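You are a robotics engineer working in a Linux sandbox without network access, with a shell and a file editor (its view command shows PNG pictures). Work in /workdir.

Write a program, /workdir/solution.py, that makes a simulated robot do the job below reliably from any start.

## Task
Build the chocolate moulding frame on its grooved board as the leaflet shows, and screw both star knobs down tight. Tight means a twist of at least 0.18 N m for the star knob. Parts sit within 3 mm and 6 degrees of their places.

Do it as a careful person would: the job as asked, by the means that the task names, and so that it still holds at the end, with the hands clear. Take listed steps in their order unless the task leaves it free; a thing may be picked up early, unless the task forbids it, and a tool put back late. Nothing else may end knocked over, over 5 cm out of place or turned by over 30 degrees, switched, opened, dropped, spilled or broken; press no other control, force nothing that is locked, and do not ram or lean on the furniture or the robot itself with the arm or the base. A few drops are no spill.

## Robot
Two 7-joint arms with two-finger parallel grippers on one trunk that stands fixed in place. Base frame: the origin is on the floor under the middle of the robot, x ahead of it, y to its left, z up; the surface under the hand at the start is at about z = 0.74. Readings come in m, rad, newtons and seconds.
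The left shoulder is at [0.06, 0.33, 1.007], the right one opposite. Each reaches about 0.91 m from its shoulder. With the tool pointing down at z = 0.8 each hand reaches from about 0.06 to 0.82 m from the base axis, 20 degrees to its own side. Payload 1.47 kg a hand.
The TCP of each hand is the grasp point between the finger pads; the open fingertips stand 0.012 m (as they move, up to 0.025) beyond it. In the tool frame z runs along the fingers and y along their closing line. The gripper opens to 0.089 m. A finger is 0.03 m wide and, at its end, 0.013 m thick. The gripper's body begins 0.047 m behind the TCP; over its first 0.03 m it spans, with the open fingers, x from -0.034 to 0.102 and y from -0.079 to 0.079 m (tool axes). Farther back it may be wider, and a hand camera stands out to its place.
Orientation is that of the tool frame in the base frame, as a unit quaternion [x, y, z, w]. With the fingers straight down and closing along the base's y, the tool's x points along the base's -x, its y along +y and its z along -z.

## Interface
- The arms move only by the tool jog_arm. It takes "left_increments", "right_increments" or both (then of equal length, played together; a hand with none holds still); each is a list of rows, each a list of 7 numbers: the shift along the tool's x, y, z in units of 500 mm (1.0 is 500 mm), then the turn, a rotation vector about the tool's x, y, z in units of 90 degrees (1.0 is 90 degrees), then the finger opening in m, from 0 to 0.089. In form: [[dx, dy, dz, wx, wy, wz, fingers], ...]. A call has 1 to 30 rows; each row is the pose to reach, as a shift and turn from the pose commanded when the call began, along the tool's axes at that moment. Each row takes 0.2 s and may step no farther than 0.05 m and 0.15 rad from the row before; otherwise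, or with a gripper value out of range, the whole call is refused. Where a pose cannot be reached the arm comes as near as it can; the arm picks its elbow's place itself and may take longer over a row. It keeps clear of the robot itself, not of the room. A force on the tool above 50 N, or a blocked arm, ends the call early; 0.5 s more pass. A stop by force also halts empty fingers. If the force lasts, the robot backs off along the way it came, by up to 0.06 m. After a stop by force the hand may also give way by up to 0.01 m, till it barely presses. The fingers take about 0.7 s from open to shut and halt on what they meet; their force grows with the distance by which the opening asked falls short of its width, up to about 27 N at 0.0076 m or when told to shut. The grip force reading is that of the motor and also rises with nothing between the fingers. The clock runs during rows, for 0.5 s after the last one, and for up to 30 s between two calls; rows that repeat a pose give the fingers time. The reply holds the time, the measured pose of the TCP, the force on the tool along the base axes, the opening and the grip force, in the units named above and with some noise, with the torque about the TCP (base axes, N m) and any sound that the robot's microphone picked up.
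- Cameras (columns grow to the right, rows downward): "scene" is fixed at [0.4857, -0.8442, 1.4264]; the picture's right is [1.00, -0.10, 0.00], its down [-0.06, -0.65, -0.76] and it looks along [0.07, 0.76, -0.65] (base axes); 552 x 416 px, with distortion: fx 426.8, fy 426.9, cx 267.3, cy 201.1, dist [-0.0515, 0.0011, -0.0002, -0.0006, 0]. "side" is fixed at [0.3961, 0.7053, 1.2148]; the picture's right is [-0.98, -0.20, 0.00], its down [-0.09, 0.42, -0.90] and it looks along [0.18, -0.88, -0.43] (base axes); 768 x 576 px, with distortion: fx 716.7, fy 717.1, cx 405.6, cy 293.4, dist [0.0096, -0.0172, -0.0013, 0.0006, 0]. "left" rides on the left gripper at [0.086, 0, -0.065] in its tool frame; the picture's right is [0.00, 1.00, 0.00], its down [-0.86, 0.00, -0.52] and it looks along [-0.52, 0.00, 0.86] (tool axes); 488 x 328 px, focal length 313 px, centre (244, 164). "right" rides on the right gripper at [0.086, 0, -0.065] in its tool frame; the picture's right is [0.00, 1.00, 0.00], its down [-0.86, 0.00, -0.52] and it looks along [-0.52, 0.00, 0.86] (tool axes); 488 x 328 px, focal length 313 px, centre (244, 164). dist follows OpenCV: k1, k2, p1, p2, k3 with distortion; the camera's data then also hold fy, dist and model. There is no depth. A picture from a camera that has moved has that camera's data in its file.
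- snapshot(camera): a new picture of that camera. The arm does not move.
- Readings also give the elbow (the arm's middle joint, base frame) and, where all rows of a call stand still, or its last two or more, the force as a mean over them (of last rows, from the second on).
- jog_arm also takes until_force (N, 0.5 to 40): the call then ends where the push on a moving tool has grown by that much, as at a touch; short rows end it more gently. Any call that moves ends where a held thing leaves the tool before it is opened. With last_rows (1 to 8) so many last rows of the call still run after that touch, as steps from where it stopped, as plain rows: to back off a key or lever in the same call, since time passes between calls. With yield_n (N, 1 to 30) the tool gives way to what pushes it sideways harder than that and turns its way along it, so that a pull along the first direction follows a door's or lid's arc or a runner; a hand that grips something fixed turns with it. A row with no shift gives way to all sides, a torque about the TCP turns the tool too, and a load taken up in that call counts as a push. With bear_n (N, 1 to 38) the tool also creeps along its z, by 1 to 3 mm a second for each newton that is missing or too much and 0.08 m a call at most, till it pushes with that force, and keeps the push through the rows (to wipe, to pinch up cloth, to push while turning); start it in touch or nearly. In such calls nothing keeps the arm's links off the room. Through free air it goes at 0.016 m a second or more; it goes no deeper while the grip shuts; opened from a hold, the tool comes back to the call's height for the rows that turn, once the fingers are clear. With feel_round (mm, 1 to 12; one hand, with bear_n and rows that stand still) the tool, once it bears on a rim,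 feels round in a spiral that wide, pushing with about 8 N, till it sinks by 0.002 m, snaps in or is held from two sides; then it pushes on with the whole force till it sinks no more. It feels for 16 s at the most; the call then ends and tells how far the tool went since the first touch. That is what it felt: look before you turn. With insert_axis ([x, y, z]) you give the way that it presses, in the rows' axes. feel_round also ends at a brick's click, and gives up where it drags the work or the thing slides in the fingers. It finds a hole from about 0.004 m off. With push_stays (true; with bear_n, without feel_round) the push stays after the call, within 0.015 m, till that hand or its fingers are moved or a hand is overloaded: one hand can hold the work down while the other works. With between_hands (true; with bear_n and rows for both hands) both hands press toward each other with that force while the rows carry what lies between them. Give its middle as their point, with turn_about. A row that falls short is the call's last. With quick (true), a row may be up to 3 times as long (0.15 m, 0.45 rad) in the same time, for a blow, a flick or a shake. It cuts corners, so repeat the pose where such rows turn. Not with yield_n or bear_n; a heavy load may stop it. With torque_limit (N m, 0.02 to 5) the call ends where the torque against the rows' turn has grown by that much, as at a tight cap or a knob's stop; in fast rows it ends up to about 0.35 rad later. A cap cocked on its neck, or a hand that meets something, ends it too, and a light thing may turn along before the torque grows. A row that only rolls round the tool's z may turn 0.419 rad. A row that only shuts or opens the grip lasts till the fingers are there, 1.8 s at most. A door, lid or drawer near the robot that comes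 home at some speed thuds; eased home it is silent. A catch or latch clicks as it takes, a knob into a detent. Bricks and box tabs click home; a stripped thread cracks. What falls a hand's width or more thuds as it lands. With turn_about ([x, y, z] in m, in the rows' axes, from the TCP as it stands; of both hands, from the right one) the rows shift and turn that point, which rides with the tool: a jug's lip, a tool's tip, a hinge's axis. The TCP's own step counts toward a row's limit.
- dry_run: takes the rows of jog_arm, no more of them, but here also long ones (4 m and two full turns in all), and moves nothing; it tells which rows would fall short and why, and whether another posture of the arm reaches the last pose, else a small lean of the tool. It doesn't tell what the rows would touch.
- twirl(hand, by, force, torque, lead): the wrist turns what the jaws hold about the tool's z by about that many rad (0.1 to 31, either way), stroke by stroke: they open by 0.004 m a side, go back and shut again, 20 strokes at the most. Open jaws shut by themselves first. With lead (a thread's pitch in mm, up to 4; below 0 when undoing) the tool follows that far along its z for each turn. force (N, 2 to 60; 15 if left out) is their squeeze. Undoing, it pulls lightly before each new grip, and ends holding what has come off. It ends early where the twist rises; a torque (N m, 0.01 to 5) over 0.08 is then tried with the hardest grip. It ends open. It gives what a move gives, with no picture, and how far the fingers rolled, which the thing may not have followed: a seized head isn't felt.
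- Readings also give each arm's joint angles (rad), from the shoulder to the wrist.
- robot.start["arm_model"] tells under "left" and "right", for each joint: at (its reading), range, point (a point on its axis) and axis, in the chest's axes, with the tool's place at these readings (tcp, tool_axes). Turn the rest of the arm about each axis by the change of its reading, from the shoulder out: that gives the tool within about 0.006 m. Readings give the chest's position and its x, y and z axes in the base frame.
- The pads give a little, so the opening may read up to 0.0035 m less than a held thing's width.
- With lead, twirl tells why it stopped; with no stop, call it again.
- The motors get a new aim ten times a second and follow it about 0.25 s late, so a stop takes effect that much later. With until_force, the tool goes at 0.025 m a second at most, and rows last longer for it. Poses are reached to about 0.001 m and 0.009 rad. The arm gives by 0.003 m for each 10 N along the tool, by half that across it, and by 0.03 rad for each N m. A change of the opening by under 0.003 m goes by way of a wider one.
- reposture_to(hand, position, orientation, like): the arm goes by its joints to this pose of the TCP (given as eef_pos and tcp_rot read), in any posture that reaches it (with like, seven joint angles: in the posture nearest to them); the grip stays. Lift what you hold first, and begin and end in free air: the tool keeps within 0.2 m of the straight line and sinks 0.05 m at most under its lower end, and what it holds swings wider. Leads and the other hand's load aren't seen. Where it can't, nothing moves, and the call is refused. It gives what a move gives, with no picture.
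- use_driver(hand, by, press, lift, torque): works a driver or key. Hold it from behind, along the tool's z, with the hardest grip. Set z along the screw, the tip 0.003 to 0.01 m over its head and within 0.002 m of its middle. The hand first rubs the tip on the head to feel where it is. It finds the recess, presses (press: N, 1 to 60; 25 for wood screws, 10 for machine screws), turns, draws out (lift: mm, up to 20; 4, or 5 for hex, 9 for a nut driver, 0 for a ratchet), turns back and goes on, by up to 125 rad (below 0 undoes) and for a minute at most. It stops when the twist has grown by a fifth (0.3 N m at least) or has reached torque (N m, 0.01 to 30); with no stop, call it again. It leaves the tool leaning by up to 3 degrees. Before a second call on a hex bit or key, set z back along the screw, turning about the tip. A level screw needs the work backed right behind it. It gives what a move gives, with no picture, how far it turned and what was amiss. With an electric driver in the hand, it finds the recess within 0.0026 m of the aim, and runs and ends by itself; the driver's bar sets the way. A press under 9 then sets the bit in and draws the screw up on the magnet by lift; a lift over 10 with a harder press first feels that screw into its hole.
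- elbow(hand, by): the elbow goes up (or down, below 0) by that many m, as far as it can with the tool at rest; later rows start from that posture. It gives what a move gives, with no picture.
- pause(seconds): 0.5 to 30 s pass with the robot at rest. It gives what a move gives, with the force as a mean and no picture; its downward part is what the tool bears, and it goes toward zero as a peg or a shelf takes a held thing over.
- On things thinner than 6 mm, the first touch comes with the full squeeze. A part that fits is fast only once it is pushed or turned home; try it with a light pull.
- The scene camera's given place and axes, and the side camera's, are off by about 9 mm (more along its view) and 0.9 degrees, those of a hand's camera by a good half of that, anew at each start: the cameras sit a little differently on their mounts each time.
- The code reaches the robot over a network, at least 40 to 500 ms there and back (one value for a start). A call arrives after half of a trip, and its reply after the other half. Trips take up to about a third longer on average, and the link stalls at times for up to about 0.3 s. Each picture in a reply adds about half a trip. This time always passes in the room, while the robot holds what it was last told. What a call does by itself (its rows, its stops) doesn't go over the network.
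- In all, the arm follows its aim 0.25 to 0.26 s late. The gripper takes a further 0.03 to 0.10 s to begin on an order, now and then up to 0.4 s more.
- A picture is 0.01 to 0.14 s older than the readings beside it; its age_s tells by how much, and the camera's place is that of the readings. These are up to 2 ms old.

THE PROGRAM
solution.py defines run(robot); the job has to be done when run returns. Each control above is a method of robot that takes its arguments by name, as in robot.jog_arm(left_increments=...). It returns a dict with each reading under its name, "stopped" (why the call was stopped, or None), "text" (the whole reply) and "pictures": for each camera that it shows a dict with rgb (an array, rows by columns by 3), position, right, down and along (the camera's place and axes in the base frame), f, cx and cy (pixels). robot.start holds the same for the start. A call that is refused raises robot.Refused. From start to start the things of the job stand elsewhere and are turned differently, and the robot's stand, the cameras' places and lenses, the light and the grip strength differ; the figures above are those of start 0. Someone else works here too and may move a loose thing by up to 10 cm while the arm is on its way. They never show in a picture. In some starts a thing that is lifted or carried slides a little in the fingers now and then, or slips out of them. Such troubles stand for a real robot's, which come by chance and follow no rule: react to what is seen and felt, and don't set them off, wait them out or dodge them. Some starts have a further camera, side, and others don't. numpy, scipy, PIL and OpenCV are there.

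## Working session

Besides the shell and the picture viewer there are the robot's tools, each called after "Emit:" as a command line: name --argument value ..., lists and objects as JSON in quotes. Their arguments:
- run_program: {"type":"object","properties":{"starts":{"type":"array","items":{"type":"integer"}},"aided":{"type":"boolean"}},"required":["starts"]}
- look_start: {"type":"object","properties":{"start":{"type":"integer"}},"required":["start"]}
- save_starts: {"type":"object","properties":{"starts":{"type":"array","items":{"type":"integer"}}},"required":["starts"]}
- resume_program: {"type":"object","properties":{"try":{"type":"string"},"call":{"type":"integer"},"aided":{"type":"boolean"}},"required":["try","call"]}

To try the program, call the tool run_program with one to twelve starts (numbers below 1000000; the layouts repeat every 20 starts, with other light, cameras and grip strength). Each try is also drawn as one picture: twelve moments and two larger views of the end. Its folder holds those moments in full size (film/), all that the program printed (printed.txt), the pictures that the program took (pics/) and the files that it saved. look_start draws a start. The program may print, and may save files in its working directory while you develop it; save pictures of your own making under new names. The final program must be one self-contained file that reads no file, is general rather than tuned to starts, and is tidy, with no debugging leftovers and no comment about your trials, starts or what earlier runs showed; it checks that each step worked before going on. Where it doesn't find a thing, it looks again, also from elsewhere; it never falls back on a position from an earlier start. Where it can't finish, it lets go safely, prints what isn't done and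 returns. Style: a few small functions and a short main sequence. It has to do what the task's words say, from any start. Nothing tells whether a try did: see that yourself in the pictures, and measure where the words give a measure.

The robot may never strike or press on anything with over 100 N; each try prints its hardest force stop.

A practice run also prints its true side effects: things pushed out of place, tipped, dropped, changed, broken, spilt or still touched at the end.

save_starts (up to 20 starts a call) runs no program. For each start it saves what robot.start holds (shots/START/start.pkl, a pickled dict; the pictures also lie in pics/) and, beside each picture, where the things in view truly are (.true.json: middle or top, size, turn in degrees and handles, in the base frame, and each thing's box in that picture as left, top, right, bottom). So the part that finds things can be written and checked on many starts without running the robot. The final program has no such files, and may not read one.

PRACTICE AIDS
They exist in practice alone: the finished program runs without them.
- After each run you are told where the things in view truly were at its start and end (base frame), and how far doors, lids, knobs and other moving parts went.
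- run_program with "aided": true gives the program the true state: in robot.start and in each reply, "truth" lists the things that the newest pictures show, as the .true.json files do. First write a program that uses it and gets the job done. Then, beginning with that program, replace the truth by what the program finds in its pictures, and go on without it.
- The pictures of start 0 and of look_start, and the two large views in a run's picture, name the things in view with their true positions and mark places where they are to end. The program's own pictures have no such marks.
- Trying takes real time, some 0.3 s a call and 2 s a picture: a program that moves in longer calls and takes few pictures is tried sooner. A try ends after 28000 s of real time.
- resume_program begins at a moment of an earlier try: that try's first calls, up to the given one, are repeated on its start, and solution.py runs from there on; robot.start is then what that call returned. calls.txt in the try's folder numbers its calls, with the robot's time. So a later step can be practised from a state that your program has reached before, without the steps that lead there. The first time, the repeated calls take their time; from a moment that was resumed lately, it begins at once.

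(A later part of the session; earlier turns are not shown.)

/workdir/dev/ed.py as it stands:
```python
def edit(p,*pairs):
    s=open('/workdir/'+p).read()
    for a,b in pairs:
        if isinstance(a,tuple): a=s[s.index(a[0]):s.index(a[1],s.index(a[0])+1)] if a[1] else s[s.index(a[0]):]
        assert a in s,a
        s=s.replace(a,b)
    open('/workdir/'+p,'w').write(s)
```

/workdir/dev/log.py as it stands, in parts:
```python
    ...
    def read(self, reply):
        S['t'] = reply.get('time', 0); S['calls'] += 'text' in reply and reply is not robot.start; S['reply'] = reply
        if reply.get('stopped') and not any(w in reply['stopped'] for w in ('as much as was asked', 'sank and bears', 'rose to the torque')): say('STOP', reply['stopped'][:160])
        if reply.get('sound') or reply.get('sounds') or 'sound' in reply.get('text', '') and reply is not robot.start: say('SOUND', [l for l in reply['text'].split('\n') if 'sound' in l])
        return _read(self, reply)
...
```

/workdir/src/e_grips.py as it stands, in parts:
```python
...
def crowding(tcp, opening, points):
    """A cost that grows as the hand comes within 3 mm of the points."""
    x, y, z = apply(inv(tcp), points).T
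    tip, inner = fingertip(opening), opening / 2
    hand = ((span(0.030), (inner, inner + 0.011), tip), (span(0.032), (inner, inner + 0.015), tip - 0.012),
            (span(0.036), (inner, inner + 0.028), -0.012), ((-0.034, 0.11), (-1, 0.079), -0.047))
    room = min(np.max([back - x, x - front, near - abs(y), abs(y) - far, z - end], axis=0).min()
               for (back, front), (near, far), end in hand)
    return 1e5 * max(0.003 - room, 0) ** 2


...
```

```bash
cd /workdir; cat src/a_motion.py src/b_shapes.py
```

```text
"""Builds the chocolate moulding frame: slats, rails, clamp bars and star knobs, in the leaflet's order."""
import copy
import re
from collections import namedtuple
from itertools import product

import cv2
import numpy as np
from scipy.spatial.transform import Rotation

UP = np.array([0.0, 0.0, 1.0])
TABLE = 0.74
TRAVEL_HEIGHT = 0.88
OPEN = 0.089


class Mishap(Exception):
    """A step went wrong; after a new look the job can go on."""


class Stuck(Exception):
    """The job cannot be finished."""


# ---------------------------------------------------------------- poses

def pose(position=(0, 0, 0), turn=(0, 0, 0)):
    """A 4 x 4 pose from a position and a rotation vector."""
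    result = np.eye(4)
    result[:3, :3] = cv2.Rodrigues(np.array(turn, float))[0]
    result[:3, 3] = position
    return result


def inv(frame):
    return np.linalg.inv(frame)


def apply(frame, points):
    return np.asarray(points) @ frame[:3, :3].T + frame[:3, 3]


def turn_of(frame):
    return Rotation.from_matrix(frame[:3, :3]).as_rotvec()


def unit(vectors):
    return vectors / np.maximum(np.linalg.norm(vectors, axis=-1, keepdims=True), 1e-9)


def distance(a, b):
    return np.linalg.norm(a[:3, 3] - b[:3, 3])


def raised(frame, height):
    return pose(UP * height) @ frame


def aloft(tcp):
    return raised(tcp, max(TRAVEL_HEIGHT - tcp[2, 3], 0))


QUARTERS = [pose(turn=(k * np.pi / 2, 0, 0)) for k in range(4)]
FINGERS_DOWN = pose(turn=(0, np.pi, 0))
CAMERA = pose((0.086, 0, -0.065), (0, -0.543, 0)) @ pose(turn=(0, 0, np.pi / 2))


def upper_side(frame):
    """The quarter turn about its length that points a part's frame most nearly up."""
    return max(QUARTERS, key=lambda turn: (frame @ turn)[2, 2])


def tool_pose(position, yaw, swing=(0, 0, 0)):
    """Fingers down, turned by yaw about the vertical and then tipped by swing."""
    return pose(position, swing) @ pose(turn=UP * yaw) @ FINGERS_DOWN


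def viewpoint(target, span, yaw, pitch):
    """The tool pose whose camera sees target from span away, pitch off the vertical."""
    tcp = pose(turn=UP * yaw) @ pose(turn=(0, 0.543 - pitch, 0)) @ FINGERS_DOWN
    camera = tcp @ CAMERA
    tcp[:3, 3] = np.asarray(target) - span * camera[:3, 2] - camera[:3, 3]
    return tcp


# ---------------------------------------------------------------- arms

class Arm:
    """One arm with its gripper and camera. held is the thing in its fingers, in the tool frame."""

    def __init__(self, robot, side):
        self.robot, self.side = robot, side
        self.sign = 1 if side == "left" else -1
        self.shoulder = np.array([0.06, 0.33 * self.sign, 1.007])
        self.home = tool_pose((0.53, 0.45 * self.sign, 1.02), 2.4 * self.sign)
        self.mount, self.tints = np.eye(4), []
        self.opening, self.held = OPEN, None
        self.read(robot.start)

    def read(self, reply):
        self.tcp = pose(reply[self.side + "_eef_pos"],
                        Rotation.from_quat(reply[self.side + "_tcp_rot"]).as_rotvec())
        self.gap, self.joints = reply[self.side + "_finger_gap"], reply[self.side + "_joint angles"]
        return reply

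    def heading(self, tcp):
        offset = tcp[:3, 3] - self.shoulder
        return np.arctan2(offset[1], offset[0])

    def angles(self, tcp):
        """Yaw, counted within the wrist's range, and swing of a tool pose."""
        swing = unit(np.cross(-UP, tcp[:3, 2])) * np.arccos(np.clip(-tcp[2, 2], -1, 1))
        twist = turn_of(pose(turn=-swing) @ tcp @ FINGERS_DOWN)[2] - self.heading(tcp)
        return self.heading(tcp) + twist % (2 * np.pi * self.sign), swing

    def stretch(self, tcp):
        """The least distance from shoulder to wrist that a tool pose needs."""
        offset = tcp[:3, 3] - 0.247 * tcp[:3, 2] - self.shoulder
        along = offset @ tcp[:3, 2]
        return np.hypot(along, np.linalg.norm(offset - along * tcp[:3, 2]) - 0.076)

    def reaches(self, tcp):
        wrist = apply(tcp, (0, 0, -0.247))
        return (self.stretch(tcp) < 0.643 and self.stretch(aloft(tcp)) < 0.652 and wrist[0] > 0.19
                and 0.45 < abs(self.angles(tcp)[0] - self.heading(tcp)) < 5.8)

    def unfold(self):
        """Go home by the joints, to the posture with the elbow up and room in the wrist."""
        like = [-self.sign * self.heading(self.home), 0.3, 0.0, 1.9, 0.0, 1.2, -1.1]
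        try:
            self.read(self.robot.reposture_to(
                hand=self.side, position=self.home[:3, 3].tolist(), like=[float(angle) for angle in like],
                orientation=Rotation.from_matrix(self.home[:3, :3]).as_quat().tolist()))
        except self.robot.Refused:
            self.go(self.home)

    def play(self, poses, **options):
        """One call through the given tool poses; False if it was stopped."""
        steps = [inv(self.tcp) @ tcp for tcp in poses]
        rows = [[*map(float, step[:3, 3] / 0.5), *map(float, turn_of(step) / (np.pi / 2)), float(self.opening)]
                for step in steps]
        reply = self.read(self.robot.jog_arm(**{self.side + "_increments": rows}, **options))
        if self.held and self.gap < 0.004:
            name, self.held = self.held.kind.name, None
            raise Mishap(f"the {name} slipped out of the fingers")
        return not reply["stopped"]

    def move(self, goal, step=0.04, **options):
        """Go straight toward a tool pose; False if something stopped the hand."""
        yaw, swing = self.angles(goal)
        for _ in range(4):
            start, (yaw0, swing0) = self.tcp[:3, 3], self.angles(self.tcp)
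            turn = abs(yaw - yaw0) + np.linalg.norm(swing - swing0)
            count = int(max(distance(self.tcp, goal) / step, turn / 0.135)) + 1
            path = [tool_pose(start + t * (goal[:3, 3] - start), yaw0 + t * (yaw - yaw0), swing0 + t * (swing - swing0))
                    for t in np.linspace(0, 1, count + 1)[1:23]]
            if not self.play(path + path[-1:], **options):
                return False
            if count <= 22:
                break
        return True

    def off(self, goal):
        """How far the tool is from a pose: shift in the base frame, and angle."""
        return goal[:3, 3] - self.tcp[:3, 3], np.linalg.norm(turn_of(inv(self.tcp) @ goal))

    def go(self, goal):
        """Go straight to a tool pose; near the table, feel for what may be in the way."""
        shift, angle = self.off(goal)
        guard = {"until_force": 8} if goal[2, 3] < TRAVEL_HEIGHT - 0.01 else {}
        if (np.linalg.norm(shift) > 0.005 or angle > 0.02) and not self.move(goal, **guard):
            raise Mishap(f"the {self.side} hand met something on its way")

    def travel(self, goal):
        """Go to a tool pose, if it is far by way of a height that clears all that lies on the table."""
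        shift, angle = self.off(goal)
        if np.linalg.norm(shift[:2]) > 0.02 or angle > 0.1:
            self.go(aloft(self.tcp))
            self.go(aloft(goal))
            wound_up = abs(self.joints[2]) > 1.3 or distance(self.tcp, aloft(goal)) > 0.012
            if wound_up:
                self.go(self.home)
                self.unfold()
                self.go(aloft(goal))
        self.go(goal)

    def settle(self, goal):
        """Travel to a tool pose and trim the hand, or the middle of what it holds, onto it."""
        self.travel(goal)
        middle = pose(self.held.frame[:3, 3]) if self.held else np.eye(4)
        for _ in range(4):
            error = inv(self.tcp @ middle) @ goal @ middle
            if np.linalg.norm(error[:3, 3] * (1, 1, 0.3)) < 0.0007 and np.linalg.norm(turn_of(error)) < 0.008:
                break
            trim = middle @ pose(0.6 * error[:3, 3], 0.6 * turn_of(error)) @ inv(middle)
            if np.linalg.norm(trim[:3, 3]) > 0.01 or np.linalg.norm(turn_of(trim)) > 0.05:
                raise Mishap(f"the {self.side} arm fell short")
            self.play([self.tcp @ trim] * 2)

    def grip(self, opening):
        self.opening = opening
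        self.play([self.tcp] * 4)

    def release(self):
        """Open just wide enough to be free of what is held, and rise."""
        self.held = None
        self.grip(min(self.gap + 0.009, OPEN))
        self.move(raised(self.tcp, 0.045), step=0.008)


# ---------------------------------------------------------------- shapes of the parts

BOARD_TOP = TABLE + 0.028
PITCH, RAIL_OFFSET, STUD = 0.054, 0.068, 0.1315


def span(size, middle=0.0):
    return middle - size / 2, middle + size / 2


def block(x, y, z):
    """Corners of a box from its three ranges."""
    return np.array([(a, b, c) for a in x for b in y for c in z], float)


def rectangle(x, y, z):
    return np.array([(x[0], y[0], z), (x[1], y[0], z), (x[1], y[1], z), (x[0], y[1], z)])


def ring(radius, z, count=24):
    angle = np.arange(count) * 2 * np.pi / count
    return np.c_[radius * np.cos(angle), radius * np.sin(angle), np.full(count, z)]


def line(a, b, spacing=0.003):
    """Points between two corners, each with the line's direction."""
    count = max(int(np.linalg.norm(b - a) / spacing), 1)
    return np.array([(a + (b - a) * (k + 0.5) / count, unit(b - a)) for k in range(count)])


def loop(corners, spacing=0.003):
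    return np.vstack([line(a, b, spacing) for a, b in zip(corners, np.roll(corners, -1, axis=0))])


def jutting_edges(boxes, spacings):
    """Points on the convex edges of a union of boxes, spaced by the edge's axis."""
    rows = np.vstack([line(box[i], box[i + bit], spacing) for box in boxes
                      for bit, spacing in zip((4, 2, 1), spacings) for i in range(8) if not i & bit])
    around = rows[:, :1] + 1e-4 * block((-1, 1), (-1, 1), (-1, 1))
    inside = np.any([((around > b[0]) & (around < b[7])).all(2) for b in boxes], axis=0)
    return rows[inside.sum(1) <= 2]


class Kind:
    """A sort of part: x runs along it, y across it, z points up once it is in its place.

    Convex pieces make up its body and edges may form its outline. Marks are lines on its top
    with a darker side to their left. The fingers take it depth deep, at one of the offsets from
    its middle (best first), where it is less high by its lips. Each of its turns leaves it the same.
    """

    def __init__(self, name, colour, size, pieces, edges, marks=(), depth=0.0, offsets=(0.0,), lips=0.0, turns=2):
        self.name, self.colour, self.size, self.pieces = name, colour, np.array(size), pieces
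        self.edges, self.marks = edges, np.reshape(marks, (-1, 2, 3))
        self.depth, self.offsets, self.lips = depth, offsets, lips
        self.turns = [pose(turn=UP * 2 * np.pi * k / turns) for k in range(turns)]
        self.slack = np.array([0.02, 0.02, 0.01, 0.1, 0.008 / size[0], 0.02 / size[0]])


def face_rim(x, y, z):
    """Marks round a top face, close together across the part."""
    corners = rectangle(x, y, z)[::-1]
    return np.vstack([line(corners[k], corners[k - 3], 0.001 if k % 2 else 0.004) for k in range(4)])


def notched(name, colour, size, notches, cut, **more):
    """A bar with notches (middle, width) cut into its top, or from below if cut is negative."""
    length, thickness, height = size
    stops = [-length / 2, *[x for middle, width in notches for x in span(width, middle)], length / 2]
    rim = np.sign(cut) * height / 2
    levels = sorted((-rim, rim - cut)), sorted((rim - cut, rim))
    boxes = [block(x, span(thickness), z) for k, x in enumerate(zip(stops, stops[1:]))
             for z in levels[:2 - k % 2]]
    return Kind(name, colour, size, boxes, jutting_edges(boxes, (0.004, 0.0015, 0.002)), **more)


def slat(name, colour, thickness):
    notches = [(-RAIL_OFFSET, 0.016), (0, 0.010), (RAIL_OFFSET, 0.016)]
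    stops = [-0.088, *[x for middle, width in notches for x in span(width + 0.0002, middle)], 0.088]
    marks = np.vstack([face_rim(x, span(thickness), 0.015) for x in np.reshape(stops, (-1, 2))])
    return notched(name, colour, (0.176, thickness, 0.030), notches, 0.0137, marks=marks,
                   depth=0.018, offsets=(0.03, -0.03, 0.055, -0.055))


def rail(name, colour, length, thickness):
    notches = [(k * PITCH, 0.016 if abs(k) == 2 else 0.010) for k in range(-2, 3)]
    marks = face_rim(span(length), span(thickness), 0.013)
    return notched(name, colour, (length, thickness, 0.026), notches, -0.0137, marks=marks,
                   depth=0.014, offsets=(0.08, 0.027, -0.027, -0.08))


def grooved_board():
    """The board's frame lies in its top face."""
    x, y = span(0.316), span(0.2)
    rims = [rectangle(span(0.018 if abs(k) == 2 else 0.012, k * PITCH), span(0.1796), 0)
            for k in range(-2, 3)]
    body = [block(x, y, (-0.0235, 0))]
    return Kind("board", "board", (0.316, 0.2, 0.0), body, jutting_edges(body, [0.004] * 3),
                np.vstack([loop(r, 0.006) for r in rims + [rectangle(x, y, 0)[::-1]]]))


def star_knob():
    """Two of the knob's six lobes lie on its y axis, where the fingers take it."""
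    radius = 0.0162 - 0.0017 * np.cos(np.arange(48) * np.pi / 4)
    low, high = ring(radius, 0.0, 48), ring(radius, 0.011, 48)
    foot, neck = ring(0.009, -0.012), ring(0.009, 0.0)
    lobes = [np.vstack([np.roll(rim, -8 * k, axis=0)[:9] for rim in (low, high)] + [(0, 0, 0), (0, 0, 0.012)])
             for k in range(6)]
    flanks = [line(a, b, 0.002) for a, b in (*zip(low[4::8], high[4::8]), *zip(foot[::2], neck[::2]))]
    return Kind("star knob", "black", (0.036, 0.031, 0.024), lobes + [np.vstack([foot, neck])],
                np.vstack([loop(low), loop(high), loop(foot), *flanks]), depth=0.012, turns=6)


BOARD = grooved_board()
CROSS_SLAT, END_SLAT = slat("cross slat", "pale", 0.008), slat("end slat", "dark", 0.014)
DIVIDING_RAIL = rail("dividing rail", "pale", 0.246, 0.008)
SIDE_RAIL = rail("side rail", "dark", 0.292, 0.014)
CLAMP_BAR = notched("clamp bar", "metal", (0.172, 0.024, 0.020), [(0, 0.154)], -0.008, lips=0.008,
                    marks=loop(ring(0.005, 0.010), 0.001), depth=0.010, offsets=(0.0, 0.03, -0.03, 0.055, -0.055))
KNOB = star_knob()
STUDS = [np.vstack([ring(0.004, z, 8) for z in np.arange(0, 0.05, 0.004)]) + (x, 0, 0) for x in span(2 * STUD)]

# A seat: its step in the leaflet, its x, y, z and yaw on the board, and how far its part sinks into it.
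Seat = namedtuple("Seat", "step kind place drop")
SEATS = [*[Seat(2, END_SLAT if abs(k) == 2 else CROSS_SLAT, (k * PITCH, 0, 0.011, np.pi / 2), 0.004)
           for k in range(-2, 3)],
         *[Seat(3, SIDE_RAIL if k else DIVIDING_RAIL, (0, k * RAIL_OFFSET, 0.013, 0), 0.026) for k in (1, 0, -1)],
         *[Seat(4, CLAMP_BAR, (k * STUD, 0, 0.028, np.pi / 2), 0.022) for k in (1, -1)],
         *[Seat(5, KNOB, (k * STUD, 0, 0.050, 0), 0.010) for k in (1, -1)]]


class Thing:
    def __init__(self, kind, frame):
        self.kind, self.frame, self.score = kind, frame, 0.0

    def solids(self):
        return [apply(self.frame, piece) for piece in self.kind.pieces]

    def lowest(self):
        return np.vstack(self.solids())[:, 2].min()

    def highest(self):
        return np.vstack(self.solids())[:, 2].max()

    def moved(self, frame):
        return Thing(self.kind, frame @ self.frame)

    def upright(self):
        return self.frame[2, 2] > 0.8

    def coloured(self):
        """What shows the thing's own colour: the steep faces of metal and of fallen parts are dark or mirror."""
        up = self.frame[2, :3]
        if self.kind is KNOB and abs(up[2]) < 0.8:
            return [apply(self.frame, piece[piece[:, :2] @ up[:2] > -0.003]) for piece in self.kind.pieces]
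        if self.kind.colour != "metal" and abs(up[1]) < 0.9:
            return self.solids()
        axis = np.argmax(abs(up))
        heights = [piece[:, axis] * up[axis] for piece in self.kind.pieces]
        return [solid[h > h.mean()] for solid, h in zip(self.solids(), heights)]


def fingertip(gap):
    """How far the fingertips stand beyond the TCP."""
    return float(np.interp(gap, (0.03, 0.05, 0.07, OPEN), (0.025, 0.0232, 0.019, 0.0125)))


def fingers(arm):
    """An arm's two fingers as convex solids."""
    tip, inner = fingertip(arm.gap), arm.gap / 2
    finger = np.vstack([block(span(0.030), (inner, inner + 0.008), (tip,)),
                        block(span(0.032), (inner, inner + 0.014), (tip - 0.012,)),
                        block(span(0.034), (inner, inner + 0.028), (-0.045,))])
    return [apply(arm.tcp, finger * (1, side, 1)) for side in (1, -1)]
```

```bash
cd /workdir; export OMP_NUM_THREADS=1 OPENBLAS_NUM_THREADS=1
python3 - <<'E'
exec(open('dev/ed.py').read())
edit('src/e_grips.py',("z - end], axis=0).min()\n","z - end], axis=0).min(initial=1)\n"))
E
cat dev/load.py | head -30
(python3 dev/t6.py $(seq 0 9) > /tmp/new_a.txt 2>&1 &  python3 dev/t6.py $(seq 10 19) > /tmp/new_b.txt 2>&1; wait); cat /tmp/new_a.txt /tmp/new_b.txt > /tmp/new.txt; diff <(sed 's/ [0-9.]*$//' /tmp/old.txt) <(sed 's/ [0-9.]*$//' /tmp/new.txt); awk '{print $1,$NF}' /tmp/new.txt | tr '\n' ';'
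```

```text
import pickle,glob,time,sys
for f in sorted(glob.glob('/workdir/src/*.py')): exec(compile(open(f).read(),f,'exec'))
np.set_printoptions(precision=2,suppress=True,linewidth=200)
class FakeArm:
    def __init__(s,side): s.side=side; s.mount=np.eye(4); s.gap=0.089; s.tints=[]
KINDS={k.name:k for k in (CROSS_SLAT,END_SLAT,DIVIDING_RAIL,SIDE_RAIL,CLAMP_BAR,KNOB)}
DATA=['007_start1','007_start17','007_start3','007_start13','006_start4','006_start15']
def truth_thing(t):
    if t['name']=='grooved board': return Thing(BOARD,pose([*t['centre'][:2],BOARD_TOP],UP*np.radians(t['yaw'])))
    if t['name'] not in KINDS: return None
    return Thing(KINDS[t['name']],pose(t['centre'],UP*np.radians(t['yaw']+(90 if t['name']=='clamp bar' else 0)))@pose(turn=(np.radians(t['tilt']),0,0)))
def load(r):
    log,truth=pickle.load(open(f'/workdir/runs/{r}/log.pkl','rb'))
    arms={s:FakeArm(s) for s in('left','right')}; views=[]
    for side,p,tcp,gap in log:
        arms[side].gap=gap; arms[side].tcp=tcp; views.append(View(arms[side],p))
    th=[x for x in map(truth_thing,truth) if x]
    return arms,views,[t for t in th if t.kind is BOARD][0],[t for t in th if t.kind is not BOARD]
PAL=dict(table=(200,80,0),board=(0,110,255),pale=(0,255,255),dark=(0,0,200),metal=(255,255,255),black=(0,200,0))
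def classes(v):
    return np.clip(sum(v.colours[c][...,None]*np.array(PAL[c]) for c in PAL)*(0.4+0.6*v.sight[...,None]),0,255).astype(np.uint8)
def overlay(v,things,S=1):
    im=cv2.resize(v.rgb[...,::-1].astype(np.uint8),None,fx=S,fy=S,interpolation=cv2.INTER_CUBIC)
    for t in things:
        rows,px,n,ok=find_edges(t,v,2)
        if not len(rows): continue
        q=v.project(apply(t.frame,rows[:,0])); e=abs(((q-px)*n).sum(1))
        for p,o in zip(q,ok&(e<1.3)):
            cv2.circle(im,tuple(np.round((p+0.5)*S-0.5).astype(int).tolist()),S//2,(0,255,0) if o else (255,0,255),-1)
    return im
0 5.8;1 6.4;2 5.6;3 9.1;4 6.7;5 5.7;6 4.9;7 5.2;8 6.2;9 5.0;10 6.3;11 4.9;12 5.7;13 6.6;14 7.3;15 5.8;16 5.9;17 6.5;18 6.5;19 6.1;
```

```bash
cd /workdir; cat src/c_vision.py
```

```text
# ---------------------------------------------------------------- pictures

def ramp(values, zero, one):
    return np.clip((values - zero) / (one - zero), 0, 1)


def sample(image, pixels):
    pixels = np.clip(pixels, -9, 9999).astype(np.float32)
    return cv2.remap(image, pixels[..., 0], pixels[..., 1], cv2.INTER_LINEAR)


def colour_maps(rgb, arm):
    """How well each pixel fits each material; the blue table gives the white balance and the brightness."""
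    logs = np.log(rgb + 2)
    ratios, light = logs[..., :2] - logs[..., 1:], rgb.mean(2)
    blue = (ratios.sum(2) < -0.3) & (light > 40)
    if blue.mean() > 0.15:
        arm.tints.append(np.median(ratios[blue], axis=0) - (-0.35, -0.23))
    tint = np.median(arm.tints, axis=0) if arm.tints else (0, 0)
    shade = light / float(np.median(light[blue] if blue.mean() > 0.15 else light))
    unbleached = ramp(light, 255, 170)
    red, yellow = (ratios[..., k] - float(tint[k]) * unbleached for k in range(2))
    warmth, hue = red + yellow, red - 0.7 * yellow
    pale = ramp(yellow, 0.09, 0.17) * ramp(hue, -0.05, -0.09)
    return {"table": ramp(warmth, -0.3, -0.45) * ramp(light, 10, 25),
            "wood": ramp(warmth, 0.15, 0.3),
            "board": ramp(warmth, 0.35, 0.5) * ramp(hue, -0.11, -0.07) * ramp(hue, 0.14, 0.08),
            "pale": pale,
            "dark": ramp(warmth, 0.3, 0.45) * ramp(hue, 0.06, 0.12) * ramp(hue, 0.55, 0.4),
            "metal": ramp(abs(warmth + 0.06), 0.3, 0.18) * ramp(shade, 0.8, 1.1) * (1 - pale),
            "black": np.maximum(ramp(abs(warmth), 0.38, 0.25) * ramp(shade, 1.05, 0.8), ramp(shade, 0.33, 0.22))}


class View:
    """A hand camera's picture with the place that it was taken from."""

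    def __init__(self, arm, picture, scale=1.0):
        self.arm, self.focal = arm, picture["f"] * scale
        self.centre = np.array([picture["cx"], picture["cy"]]) * scale - 0.5
        self.nominal = arm.tcp @ CAMERA
        self.nominal[:3, :3] = np.transpose([picture["right"], picture["down"], picture["along"]])
        rgb = cv2.resize(picture["rgb"].astype(np.float32), None, fx=scale, fy=scale, interpolation=cv2.INTER_AREA)
        self.rgb = cv2.GaussianBlur(rgb, (0, 0), 0.7)
        self.colours = colour_maps(self.rgb, arm)
        self.sight = np.pad(np.ones(np.subtract(self.rgb.shape[:2], 6), np.float32), 3)
        self.sight = self.without(fingers(arm)).sight

    @property
    def camera(self):
        return self.nominal @ self.arm.mount

    def project(self, points):
        camera = self.camera
        local = (points - camera[:3, 3]) @ camera[:3, :3]
        return local[..., :2] / np.maximum(local[..., 2:], 0.005) * self.focal + self.centre

    def paint(self, solids, zoom=1):
        """The mask of convex solids, zoom times as fine as the picture."""
        mask = np.zeros(np.multiply(self.sight.shape, zoom), np.uint8)
        for solid in solids:
            corners = np.floor((self.project(solid) + 0.5) * zoom).astype(np.int32)
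            cv2.fillConvexPoly(mask, cv2.convexHull(corners), 1)
        return mask

    def without(self, solids):
        """The same view, blind where these solids stand."""
        view = copy.copy(self)
        view.sight = self.sight * cv2.erode(1 - self.paint(solids), np.ones((5, 5)))
        return view


# ---------------------------------------------------------------- fitting shapes to pictures

MOUNT_SLACK = np.array([0.006, 0.006, 0.008, 0.01, 0.01, 0.01])
LEVEL = np.array([0.02, 0.02, 0.01, 0.002, 0.002, 0.5])
FLAT = np.array([0.02, 0.02, 0.002, 0.002, 0.002, 0.1])


def visible_lines(thing, view):
    """Points of the outline and marks in sight: model rows, pixels, outward normals, outline flags."""
    kind = thing.kind
    facing = (inv(thing.frame) @ view.camera)[2, 3] > kind.size[2] / 2
    rows = np.vstack([kind.edges, kind.marks]) if facing else kind.edges
    pixels = view.project(apply(thing.frame, rows[:, 0]))
    tangents = unit(view.project(apply(thing.frame, rows[:, 0] + 1e-4 * rows[:, 1])) - pixels)
    normals = tangents[:, ::-1] * (1, -1)
    across = pixels[:, None] + normals[:, None] * np.array([[-2.0], [-0.5], [0.5], [2.0]])
    inside = sample(view.paint(thing.coloured(), 4), across * 4 + 1.5)
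    before, after = inside[:, :2].sum(1), inside[:, 2:].sum(1)
    outline = np.arange(len(rows)) < len(kind.edges)
    keep = np.where(outline, (before + after == 2) & (before != after), before + after == 4)
    keep &= sample(view.sight, across).min(1) > 0.9
    normals[outline & (before < after)] *= -1
    return rows[keep], pixels[keep], normals[keep], outline[keep]


def find_edges(thing, view, reach):
    """For each model point in sight, the edge that the picture shows within reach pixels of it."""
    rows, pixels, normals, outline = visible_lines(thing, view)
    if not len(rows):
        return rows, pixels, normals, outline
    steps = np.arange(-reach - 3, reach + 2.1, 0.5)
    paths = pixels[:, None] + normals[:, None] * steps[:, None]
    rgb, own = sample(view.rgb, paths), sample(view.colours[thing.kind.colour], paths)
    drop = (rgb[:, 4:-6] - rgb[:, 8:-2]) * sample(view.sight, paths)[:, 6:-4, None]
    change = np.linalg.norm(drop, axis=2)
    stands_out = 0.7 if thing.kind.colour in ("pale", "dark") else 1
    beyond = np.where(outline[:, None], 1 - stands_out * own[:, 10:], drop.sum(2) > 0)
    peaks = (change >= cv2.dilate(change, np.ones((1, 5)))) & (change > 7)
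    strength = peaks * np.maximum(own[:, :-10], own[:, 2:-8]) * beyond * np.sqrt(change / 12)
    best = np.argmax(strength * (1 - 0.4 * abs(steps[6:-4]) / reach), axis=1)
    return rows, pixels + normals * steps[best + 6, None], normals, strength[np.arange(len(rows)), best] > 0.3


def misfit(thing, views, edges):
    return np.concatenate([((view.project(apply(thing.frame, rows[:, 0])) - pixels) * normals).sum(1)
                           for view, (rows, pixels, normals, _) in zip(views, edges)])


def confirmed(pairs, tolerance=1.6):
    """For pairs of thing and view: the share of lines, upright or level in the picture, found in their places."""
    hits, upright = [], []
    for thing, view in pairs:
        edge = find_edges(thing, view, int(tolerance) + 1)
        hits.append(edge[3] & (abs(misfit(thing, [view], [edge])) < tolerance))
        upright.append(abs(edge[2][:, 0]) > 0.7)
    hits, upright = np.concatenate(hits), np.concatenate(upright)
    return np.sqrt(np.prod([(hits[group].sum() + 1) / (group.sum() + 2) for group in (upright, ~upright)]))


def agreement(thing, views):
    """From 0 to 1: how much of the thing's outline the pictures confirm, on each side of a long one."""
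    if thing.kind is KNOB:
        return confirmed([(thing, view) for view in views])
    edges = [find_edges(thing, view, 2) for view in views]
    rows, _, normals, found = map(np.concatenate, zip(*edges))
    hits = found & (abs(misfit(thing, views, edges)) < 2.1)
    step = [(0, 0, 0), (1e-4, 0, 0)]
    axes = np.vstack([np.diff(view.project(apply(thing.frame, edge[0][:, :1] + step)), axis=1)[:, 0]
                      for view, edge in zip(views, edges)])
    left = axes[:, 0] * normals[:, 1] > axes[:, 1] * normals[:, 0]
    lengthwise, end = abs(rows[:, 1, 0]) > 0.7, thing.kind.size[0] / 2 - 0.006
    sides = (lengthwise & left, lengthwise & ~left,
             ~lengthwise & (rows[:, 0, 0] > end), ~lengthwise & (rows[:, 0, 0] < -end))
    worst = min((hits[side].sum() + 1) / (side.sum() + 2) for side in sides)
    return np.sqrt(worst * hits.sum() / (len(hits) + 5))


def align(thing, views, slack, reaches=(12, 8, 5, 3, 2), arms=(), roll=np.eye(4)):
    """Move the thing onto its edges in the pictures, and with it the given arms' camera mounts.

    slack tells how far it may be off, along and about the axes that it had before roll. Gives the agreement.
    """
    start = thing.frame @ inv(roll)
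    slack = np.concatenate([slack] + [MOUNT_SLACK] * len(arms))
    values = np.concatenate([np.zeros(6)] + [np.r_[arm.mount[:3, 3], turn_of(arm.mount)] for arm in arms])

    def errors_at(values):
        thing.frame = start @ pose(values[:3], values[3:6]) @ roll
        for arm, mount in zip(arms, values[6:].reshape(-1, 6)):
            arm.mount = pose(mount[:3], mount[3:])
        return misfit(thing, views, edges)

    for reach in reaches:
        edges = [find_edges(thing, view, reach) for view in views]
        found = np.concatenate([edge[3] for edge in edges])
        errors = errors_at(values)
        slopes = np.transpose([errors_at(values + 1e-5 * nudge) - errors for nudge in np.eye(len(values))]) / 1e-5
        change = np.zeros(len(values))
        for scale in np.geomspace(reach, max(reach / 4, 1), 8):
            weighted = slopes.T * found / (2 + 2 * ((errors + slopes @ change) / scale) ** 2) ** 2
            change = -np.linalg.solve(weighted @ slopes + np.diag(slack ** -2.0),
                                      weighted @ errors + values / slack ** 2)
        values = values + change
        errors_at(values)
    thing.score = agreement(thing, views)
    return thing.score


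# ---------------------------------------------------------------- finding things

CELL = 0.003
GRID = np.stack(np.meshgrid(np.arange(0.12, 1.0, CELL), np.arange(-0.8, 0.7, CELL), [0.0]), -1)[:, :, 0]


def plan_map(views, colour, height):
    """The share of the views that show a colour at each cell of a level plane; steep views count most."""
    total, weights = 0, 1e-4
    plane = np.array([[CELL, 0, GRID[0, 0, 0]], [0, CELL, GRID[0, 0, 1]], [0, 0, height], [0, 0, 1]])
    for view in views:
        lens = np.array([[view.focal, 0, view.centre[0]], [0, view.focal, view.centre[1]], [0, 0, 1]])
        seen = cv2.warpPerspective(cv2.merge([view.colours[colour], view.sight]), lens @ inv(view.camera)[:3] @ plane,
                                   GRID.shape[1::-1], flags=cv2.WARP_INVERSE_MAP | cv2.INTER_LINEAR)
        x, y, z = view.camera[:3, 3] - UP * height
        weight = seen[..., 1] / (1 + ((GRID[:1, :, 0] - x) ** 2 + (GRID[:, :1, 1] - y) ** 2) / z ** 2) ** 3
        total, weights = total + weight * seen[..., 0], weights + weight
    return np.float32(total / weights)


def table_top(views):
    """The cells that lie on the table."""
    blue = cv2.erode(np.uint8(plan_map(views, "table", TABLE) > 0.8), np.ones((5, 5)))
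    top = np.zeros_like(blue)
    if blue.any():
        cv2.fillConvexPoly(top, cv2.convexHull(cv2.findNonZero(blue)), 1)
    return cv2.dilate(top, np.ones((11, 11))) > 0


def footprint(kind):
    """Points with weights that reward a kind's colour on its top and punish the same colour round it."""
    length, width = kind.size[0] / 2, max(kind.size[1] / 2 - 0.005, 0.001)
    along, across = np.linspace(-1, 1, 16) * (length - 0.006), np.array([-width, 0, width])
    beside = max(kind.size[1:]) / 2 + 0.016
    groups = (block(along, across, [0]), block(along, (-beside, beside), [0]),
              block(np.outer((-1, 1), length + np.array([0.008, 0.014, 0.02])).ravel(), across, [0]))
    return np.vstack(groups), np.concatenate([np.full(len(g), w / len(g)) for g, w in zip(groups, (1, -0.7, -0.7))])


def candidates(kind, colour, views, heights, region):
    """Rough poses where the pictures show a colour in the kind's shape, best first."""
    points, weights = footprint(kind)
    fits = [np.zeros((1, 5))]
    for height in heights:
        seen = plan_map(views, colour, height)
        cells = np.argwhere((cv2.dilate(seen, np.ones((3, 3))) > 0.6) & region)
        cells = cells[::len(cells) // 6000 + 1]
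        for yaw in np.arange(0, np.pi, max(0.014 / kind.size[0], 0.05)) if len(cells) else ():
            offsets = apply(pose(turn=UP * yaw), points)[:, :2] / CELL
            fit = sample(seen, cells[:, None, ::-1] + offsets) @ weights
            places = GRID[tuple(cells.T)] + UP * height
            fits.append(np.c_[fit, places, np.full(len(fit), yaw)][fit > 0.4])
    fits = np.vstack(fits)[1:]
    for _ in range(8):
        if not len(fits):
            break
        best = fits[np.argmax(fits[:, 0])]
        frame = pose(best[1:4], UP * best[4])
        offset = abs(apply(inv(frame), fits[:, 1:4]))
        fits = fits[(offset[:, 0] > kind.size[0] / 2 + 0.01) | (offset[:, 1] > kind.size[1] / 2 + 0.014)]
        yield frame


def postures(kind, frame):
    """The ways in which a kind can lie near a rough pose: a level frame, a roll, and how far they may be off."""
    if kind is not KNOB:
        level = frame @ upper_side(frame)
        return [(level, roll, kind.slack) for roll in QUARTERS]
    flat, toppled = product(np.arange(3) * np.pi / 9, (0, np.pi)), product(np.arange(8) * np.pi / 4, (1.11, np.pi / 2))
    return [(pose(frame[:3, 3], UP * yaw), pose(turn=(roll, 0, 0)), LEVEL) for yaw, roll in (*flat, *toppled)]


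def clearance(thing, board):
    """How far a thing hovers above the table or the board."""
    points = apply(thing.frame, thing.kind.edges[:, 0])
    over = (abs(apply(inv(board.frame), points)[:, :2]) < BOARD.size[:2] / 2 - 0.004).all(1)
    return (points[:, 2] - np.where(over, BOARD_TOP - 0.002, TABLE)).min()


def blackness(thing, views):
    """The share of a thing's silhouette that the pictures show black."""
    masks = [view.paint(thing.solids()) * view.sight for view in views]
    black = sum((mask * view.colours["black"]).sum() for mask, view in zip(masks, views))
    return black / (sum(mask.sum() for mask in masks) + 1)


def plausibility(thing, board, views):
    """Things don't sink into what bears them, mostly rest on it and mostly stand upright; knobs are black."""
    resting = np.interp(clearance(thing, board), (-0.012, -0.004, 0.004, 0.008), (0, 1, 1, 0.92))
    colour = ramp(blackness(thing, views), 0.3, 0.6) if thing.kind is KNOB else 1
    return resting * colour * (1 if thing.upright() else 0.92)


def identify(kind, frame, views, board):
    """The best fit of a kind near a rough pose, whichever way up it lies."""
    def worth(view):
        offset = view.camera[:3, 3] - frame[:3, 3]
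        seen = sample(view.sight, view.project(apply(frame, kind.edges[None, ::5, 0]))).mean()
        return seen * unit(offset)[2] ** 2 / np.linalg.norm(offset)

    views, things = sorted(views, key=worth)[-3:], []
    for level, roll, slack in postures(kind, frame):
        thing = Thing(kind, level @ roll)
        thing.frame = raised(thing.frame, max(-clearance(thing, board), 0))
        thing.score = align(thing, views, slack, roll=roll) * plausibility(thing, board, views)
        things.append(thing)
    return max(things, key=lambda thing: thing.score)


def same_place(a, b):
    offset = abs(apply(inv(a.frame), b.frame[:3, 3]))
    parallel = abs(a.frame[:3, 0] @ b.frame[:3, 0]) > 0.95 or a.kind is KNOB
    return (a.kind.colour == b.kind.colour and parallel
            and offset[0] < a.kind.size[0] / 2 and np.hypot(*offset[1:]) < max(a.kind.size[1], 0.011))


def detect(kinds, views, board):
    """All things of these kinds that the pictures show, best fit first; a short kind also fits part of a long one."""
    heights, region = TABLE + np.array([0.012, 0.026, 0.045, 0.065]), table_top(views)
    fits = [identify(kind, frame, views, board) for kind in kinds
            for frame in candidates(kind, kind.colour, views, heights, region)]
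    things = []
    for thing in sorted(fits, key=lambda thing: -thing.score - 2 * thing.kind.size[0]):
        if thing.score > 0.3 and not any(same_place(other, thing) or same_place(thing, other) for other in things):
            things.append(thing)
    return things
```

```bash
cd /workdir; cat dev/log.py; cat dev/sum.sh; cat src/*.py dev/log.py dev/exp9.py > solution.py; python3 -c "import ast;ast.parse(open('solution.py').read())"; rm -rf dev/src_023; cp -r src dev/src_023
```

```text
# ======== dev logging (never part of the final file)
import pickle, time, traceback
_run = run
def run(robot):
    np.set_printoptions(precision=1, suppress=True, linewidth=200)
    G = globals(); S = dict(truth=[], t=0, n=0, calls=0); LOG = []
    KINDS = {k.name: k for k in (CROSS_SLAT, END_SLAT, DIVIDING_RAIL, SIDE_RAIL, CLAMP_BAR, KNOB)}
    def tthing(t):
        if t['name'] == 'grooved board': return Thing(BOARD, pose([*t['centre'][:2], BOARD_TOP], UP*np.radians(t['yaw'])))
        if t['name'] not in KINDS: return None
        return Thing(KINDS[t['name']], pose(t['centre'], UP*np.radians(t['yaw']+(90 if t['name'] == 'clamp bar' else 0)))@pose(turn=(np.radians(t['tilt']), 0, 0)))
    def vs(u):
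        m = [x for x in map(tthing, S['truth']) if x and x.kind is u.kind]
        if not m: return ''
        t = min(m, key=lambda t: distance(t.frame, u.frame))
        d = (u.frame[:3, 3]-t.frame[:3, 3])@pose(turn=UP*yaw_of(u.frame))[:3, :3]*1000
        y = (np.degrees(yaw_of(u.frame)-yaw_of(t.frame))+90) % 180-90
        return f"err{d} yaw{y:.1f} tilt{np.degrees(np.arccos(min(u.frame[2,2],1))):.1f}/{np.degrees(np.arccos(min(t.frame[2,2],1))):.1f}"
    def say(*a): print(f"[{S['t']:.0f}s c{S['calls']} p{S['n']}]", *a)
    _read = Arm.read
    def read(self, reply):
        S['t'] = reply.get('time', 0); S['calls'] += 'text' in reply and reply is not robot.start; S['reply'] = reply
        if reply.get('stopped') and not any(w in reply['stopped'] for w in ('as much as was asked', 'sank and bears', 'rose to the torque')): say('STOP', reply['stopped'][:160])
        if reply.get('sound') or reply.get('sounds') or 'sound' in reply.get('text', '') and reply is not robot.start: say('SOUND', [l for l in reply['text'].split('\n') if 'sound' in l])
        return _read(self, reply)
    Arm.read = read
    CL = open('moves.txt', 'w'); _play = Arm.play
    def play(self, poses, **o):
        try: return _play(self, poses, **o)
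        finally:
            e = inv(self.tcp)@poses[-1]; r = S['reply']
            if o.get('until_force') and 'lower_in' in [f.name for f in traceback.extract_stack()]: S.setdefault('li', []).append(round(float(self.tcp[2, 3]-poses[-1][2, 3])*1000-6, 1))
            print(S['calls'], self.side[0], len(poses), '/'.join(f.name for f in traceback.extract_stack()[-5:-1]), np.round(self.tcp[:3, 3]*1000).astype(int), 'err %.1f %.3f' % (np.linalg.norm(e[:3, 3])*1000, np.linalg.norm(turn_of(e))),
                  'tw %.2f st %.3f' % (self.angles(self.tcp)[0]-self.heading(self.tcp), self.stretch(self.tcp)), [round(j, 2) for j in r[self.side+'_joint angles']], r[self.side+'_wrist_force'], 'gap %.1f' % (self.gap*1000), o or '', (r['stopped'] or '')[:70], file=CL, flush=True)
    Arm.play = play
    def photo_(arm, scale=1.0):
        r = robot.snapshot(camera=arm.side); S['truth'] = r.get('truth') or []; S['n'] += 1; S['calls'] += 1
        p = r['pictures'][arm.side]
        LOG.append(dict(side=arm.side, call=S['calls'], pic={k: v for k, v in p.items() if k != 'rgb'}, rgb=cv2.imencode('.png', p['rgb'])[1], tcp=arm.tcp, gap=arm.gap, mount=arm.mount, truth=S['truth'], scale=scale,
                        held=(arm.held.kind.name, arm.held.frame) if arm.held else None, why=[f.name for f in traceback.extract_stack()[-9:-1]]))
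        return View(arm, p, scale)
    G['photo'] = photo_
    def wrap(owner, name, after):
        f = getattr(owner, name) if owner else G[name]
        def g(*a, **k):
            r = f(*a, **k); after(r, *a); return r
        if owner: setattr(owner, name, g)
        else: G[name] = g
    def surveyed(r, b):
        say('survey board', round(b.board.score, 2), vs(b.board), [np.r_[a.mount[:3, 3], turn_of(a.mount)]*1000 for a in b.arms])
        print('     ', '; '.join(f"{t.kind.name} {t.score:.2f} {np.round(t.frame[:3,3]*1000).astype(int)}{'' if t.upright() else ' LYING'}" for t in b.loose))
    wrap(Bench, 'survey', surveyed)
    wrap(Bench, 'inspect', lambda r, b, p: say('inspect', r.kind.name, round(r.score, 2), vs(r)))
    wrap(Bench, 'refit_board', lambda r, b, v: say('  board', round(b.board.score, 2), vs(b.board)))
    def sat(r, b, t, seat):
        if distance(t.frame, b.seated(seat).frame) < 0.03: say('  sits', r, round(t.score, 2), (inv(b.seated(seat).frame)@t.frame)[:3, 3]*1000, vs(t), '| seat', vs(b.seated(seat)))
    wrap(Bench, 'sits', sat)
    wrap(None, 'choose_grip', lambda g, b, p, s, c: say('  grip', g.arm.side, 'hold', inv(g.hold)[:3, 3]*1000, 'pitch %.2f lean %.2f open %.0f' % (np.arccos(min(abs(g.hold[2, 2]), 1)), np.linalg.norm(turn_of(inv(g.hold)@g.leant)), g.opening*1000), 'crowd %.1f' % crowding(p.frame@g.leant, g.opening, b.obstacles(p))))
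    _conf = confirmed
    def conf(pairs, *a):
        r = _conf(pairs, *a); things = pairs[0]; who = traceback.extract_stack()[-2].name
        if who == 'grasp': say('  hover', round(r, 2), vs(things[0]))
        elif who == 'fit_in_hand': S.setdefault('ih', []).append(round(float(r), 2))
        elif who == 'unmoved': S.setdefault('bu', []).append(round(float(r), 2))
        return r
    G['confirmed'] = conf
    _lih = look_in_hand
    def lih(arm, *o):
        before = arm.held.frame; S['ih'] = []
        try: return _lih(arm, *o)
        finally:
            d = arm.held.frame@inv(before)
            say('  in hand' + '2'*len(o), S['ih'][0], max(S['ih']), 'moved', (arm.held.frame-before)[:3, 3]*1000, 'pitch %.1f' % np.degrees(turn_of(d)[1]), vs(arm.held.moved(arm.tcp)))
    G['look_in_hand'] = lih
    def bu(r, *a): say('  board seen', S.pop('bu', None)) if not r or min(S.get('bu', [1])) < 0.7 else S.pop('bu', None)
    wrap(Bench, 'unmoved', bu)
    wrap(None, 'close_on', lambda r, p, g: say('  shut gap %.1f off' % (g.arm.gap*1000), (inv(p.frame@g.leant)@g.arm.tcp)[:3, 3]*1000))
    wrap(Arm, 'unfold', lambda r, a: say('  unfold', a.side, np.round(a.joints, 2).tolist()) if S['t'] > 20 else 0)
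    wrap(None, 'insert', lambda r, b, arm, seat: say('  inserted', r, 'part at', (inv(b.seated(seat).frame)@arm.tcp@arm.held.frame)[:3, 3]*1000, S.pop('li', None)) if arm.held else 0)
    wrap(None, 'righting_grip', lambda g, b, p, c: say('  righting', g.arm.side, 'tool z', (p.frame@g.hold)[:3, 2]*10, 'open %.0f crowd %.1f' % (g.opening*1000, crowding(p.frame@g.hold, g.opening, b.obstacles(p)))))
    wrap(None, 'sliding_way', lambda r, b, p, c: say('  drag', 'press' if bears_pressing(p) else 'push', r[0].side, r[1][:3, 3]*1000, 'by', r[2]*1000))
    wrap(None, 'put_aside', lambda r, b, arm: say('  put aside', b.loose[-1].frame[:3, 3]*1000))
    wrap(None, 'hand_over', lambda r, b, arm: say('  handed over to', r.side, S['reply'][r.side+'_joint angles']))
    _tw = robot.twirl
    class R:
        def __getattr__(s, n): return getattr(robot, n)
        def twirl(s, **k):
            r = _tw(**k); say('  twirl', k.get('by'), r['stopped'], [l for l in r['text'].split('\n') if 'roll' in l or 'turn' in l][:2], 'z %.1f' % (r[k['hand']+'_eef_pos'][2]*1000)); return r
    t0 = time.time()
    try: (EXPERIMENT if 'EXPERIMENT' in G and (robot.start['time'] > 50 or 'ALWAYS' in G) else _run)(R())
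    except Exception: traceback.print_exc(file=__import__('sys').stdout)
    say('end, real', round(time.time()-t0), 'cpu', round(time.process_time()))
    pickle.dump(LOG, open('log.pkl', 'wb'))
    print(' '*1500)
for d in runs/$1_start*; do echo "== $d $(grep -c . $d/printed.txt) lines"; grep "looking again\|STOP\|SOUND\|put aside\|Stopped\|built\|SABOT\|Traceback\|Error\|handed\|stays\|end, real" $d/printed.txt | grep -v "rose to the torque" | cut -c1-${2:-130}; done
```

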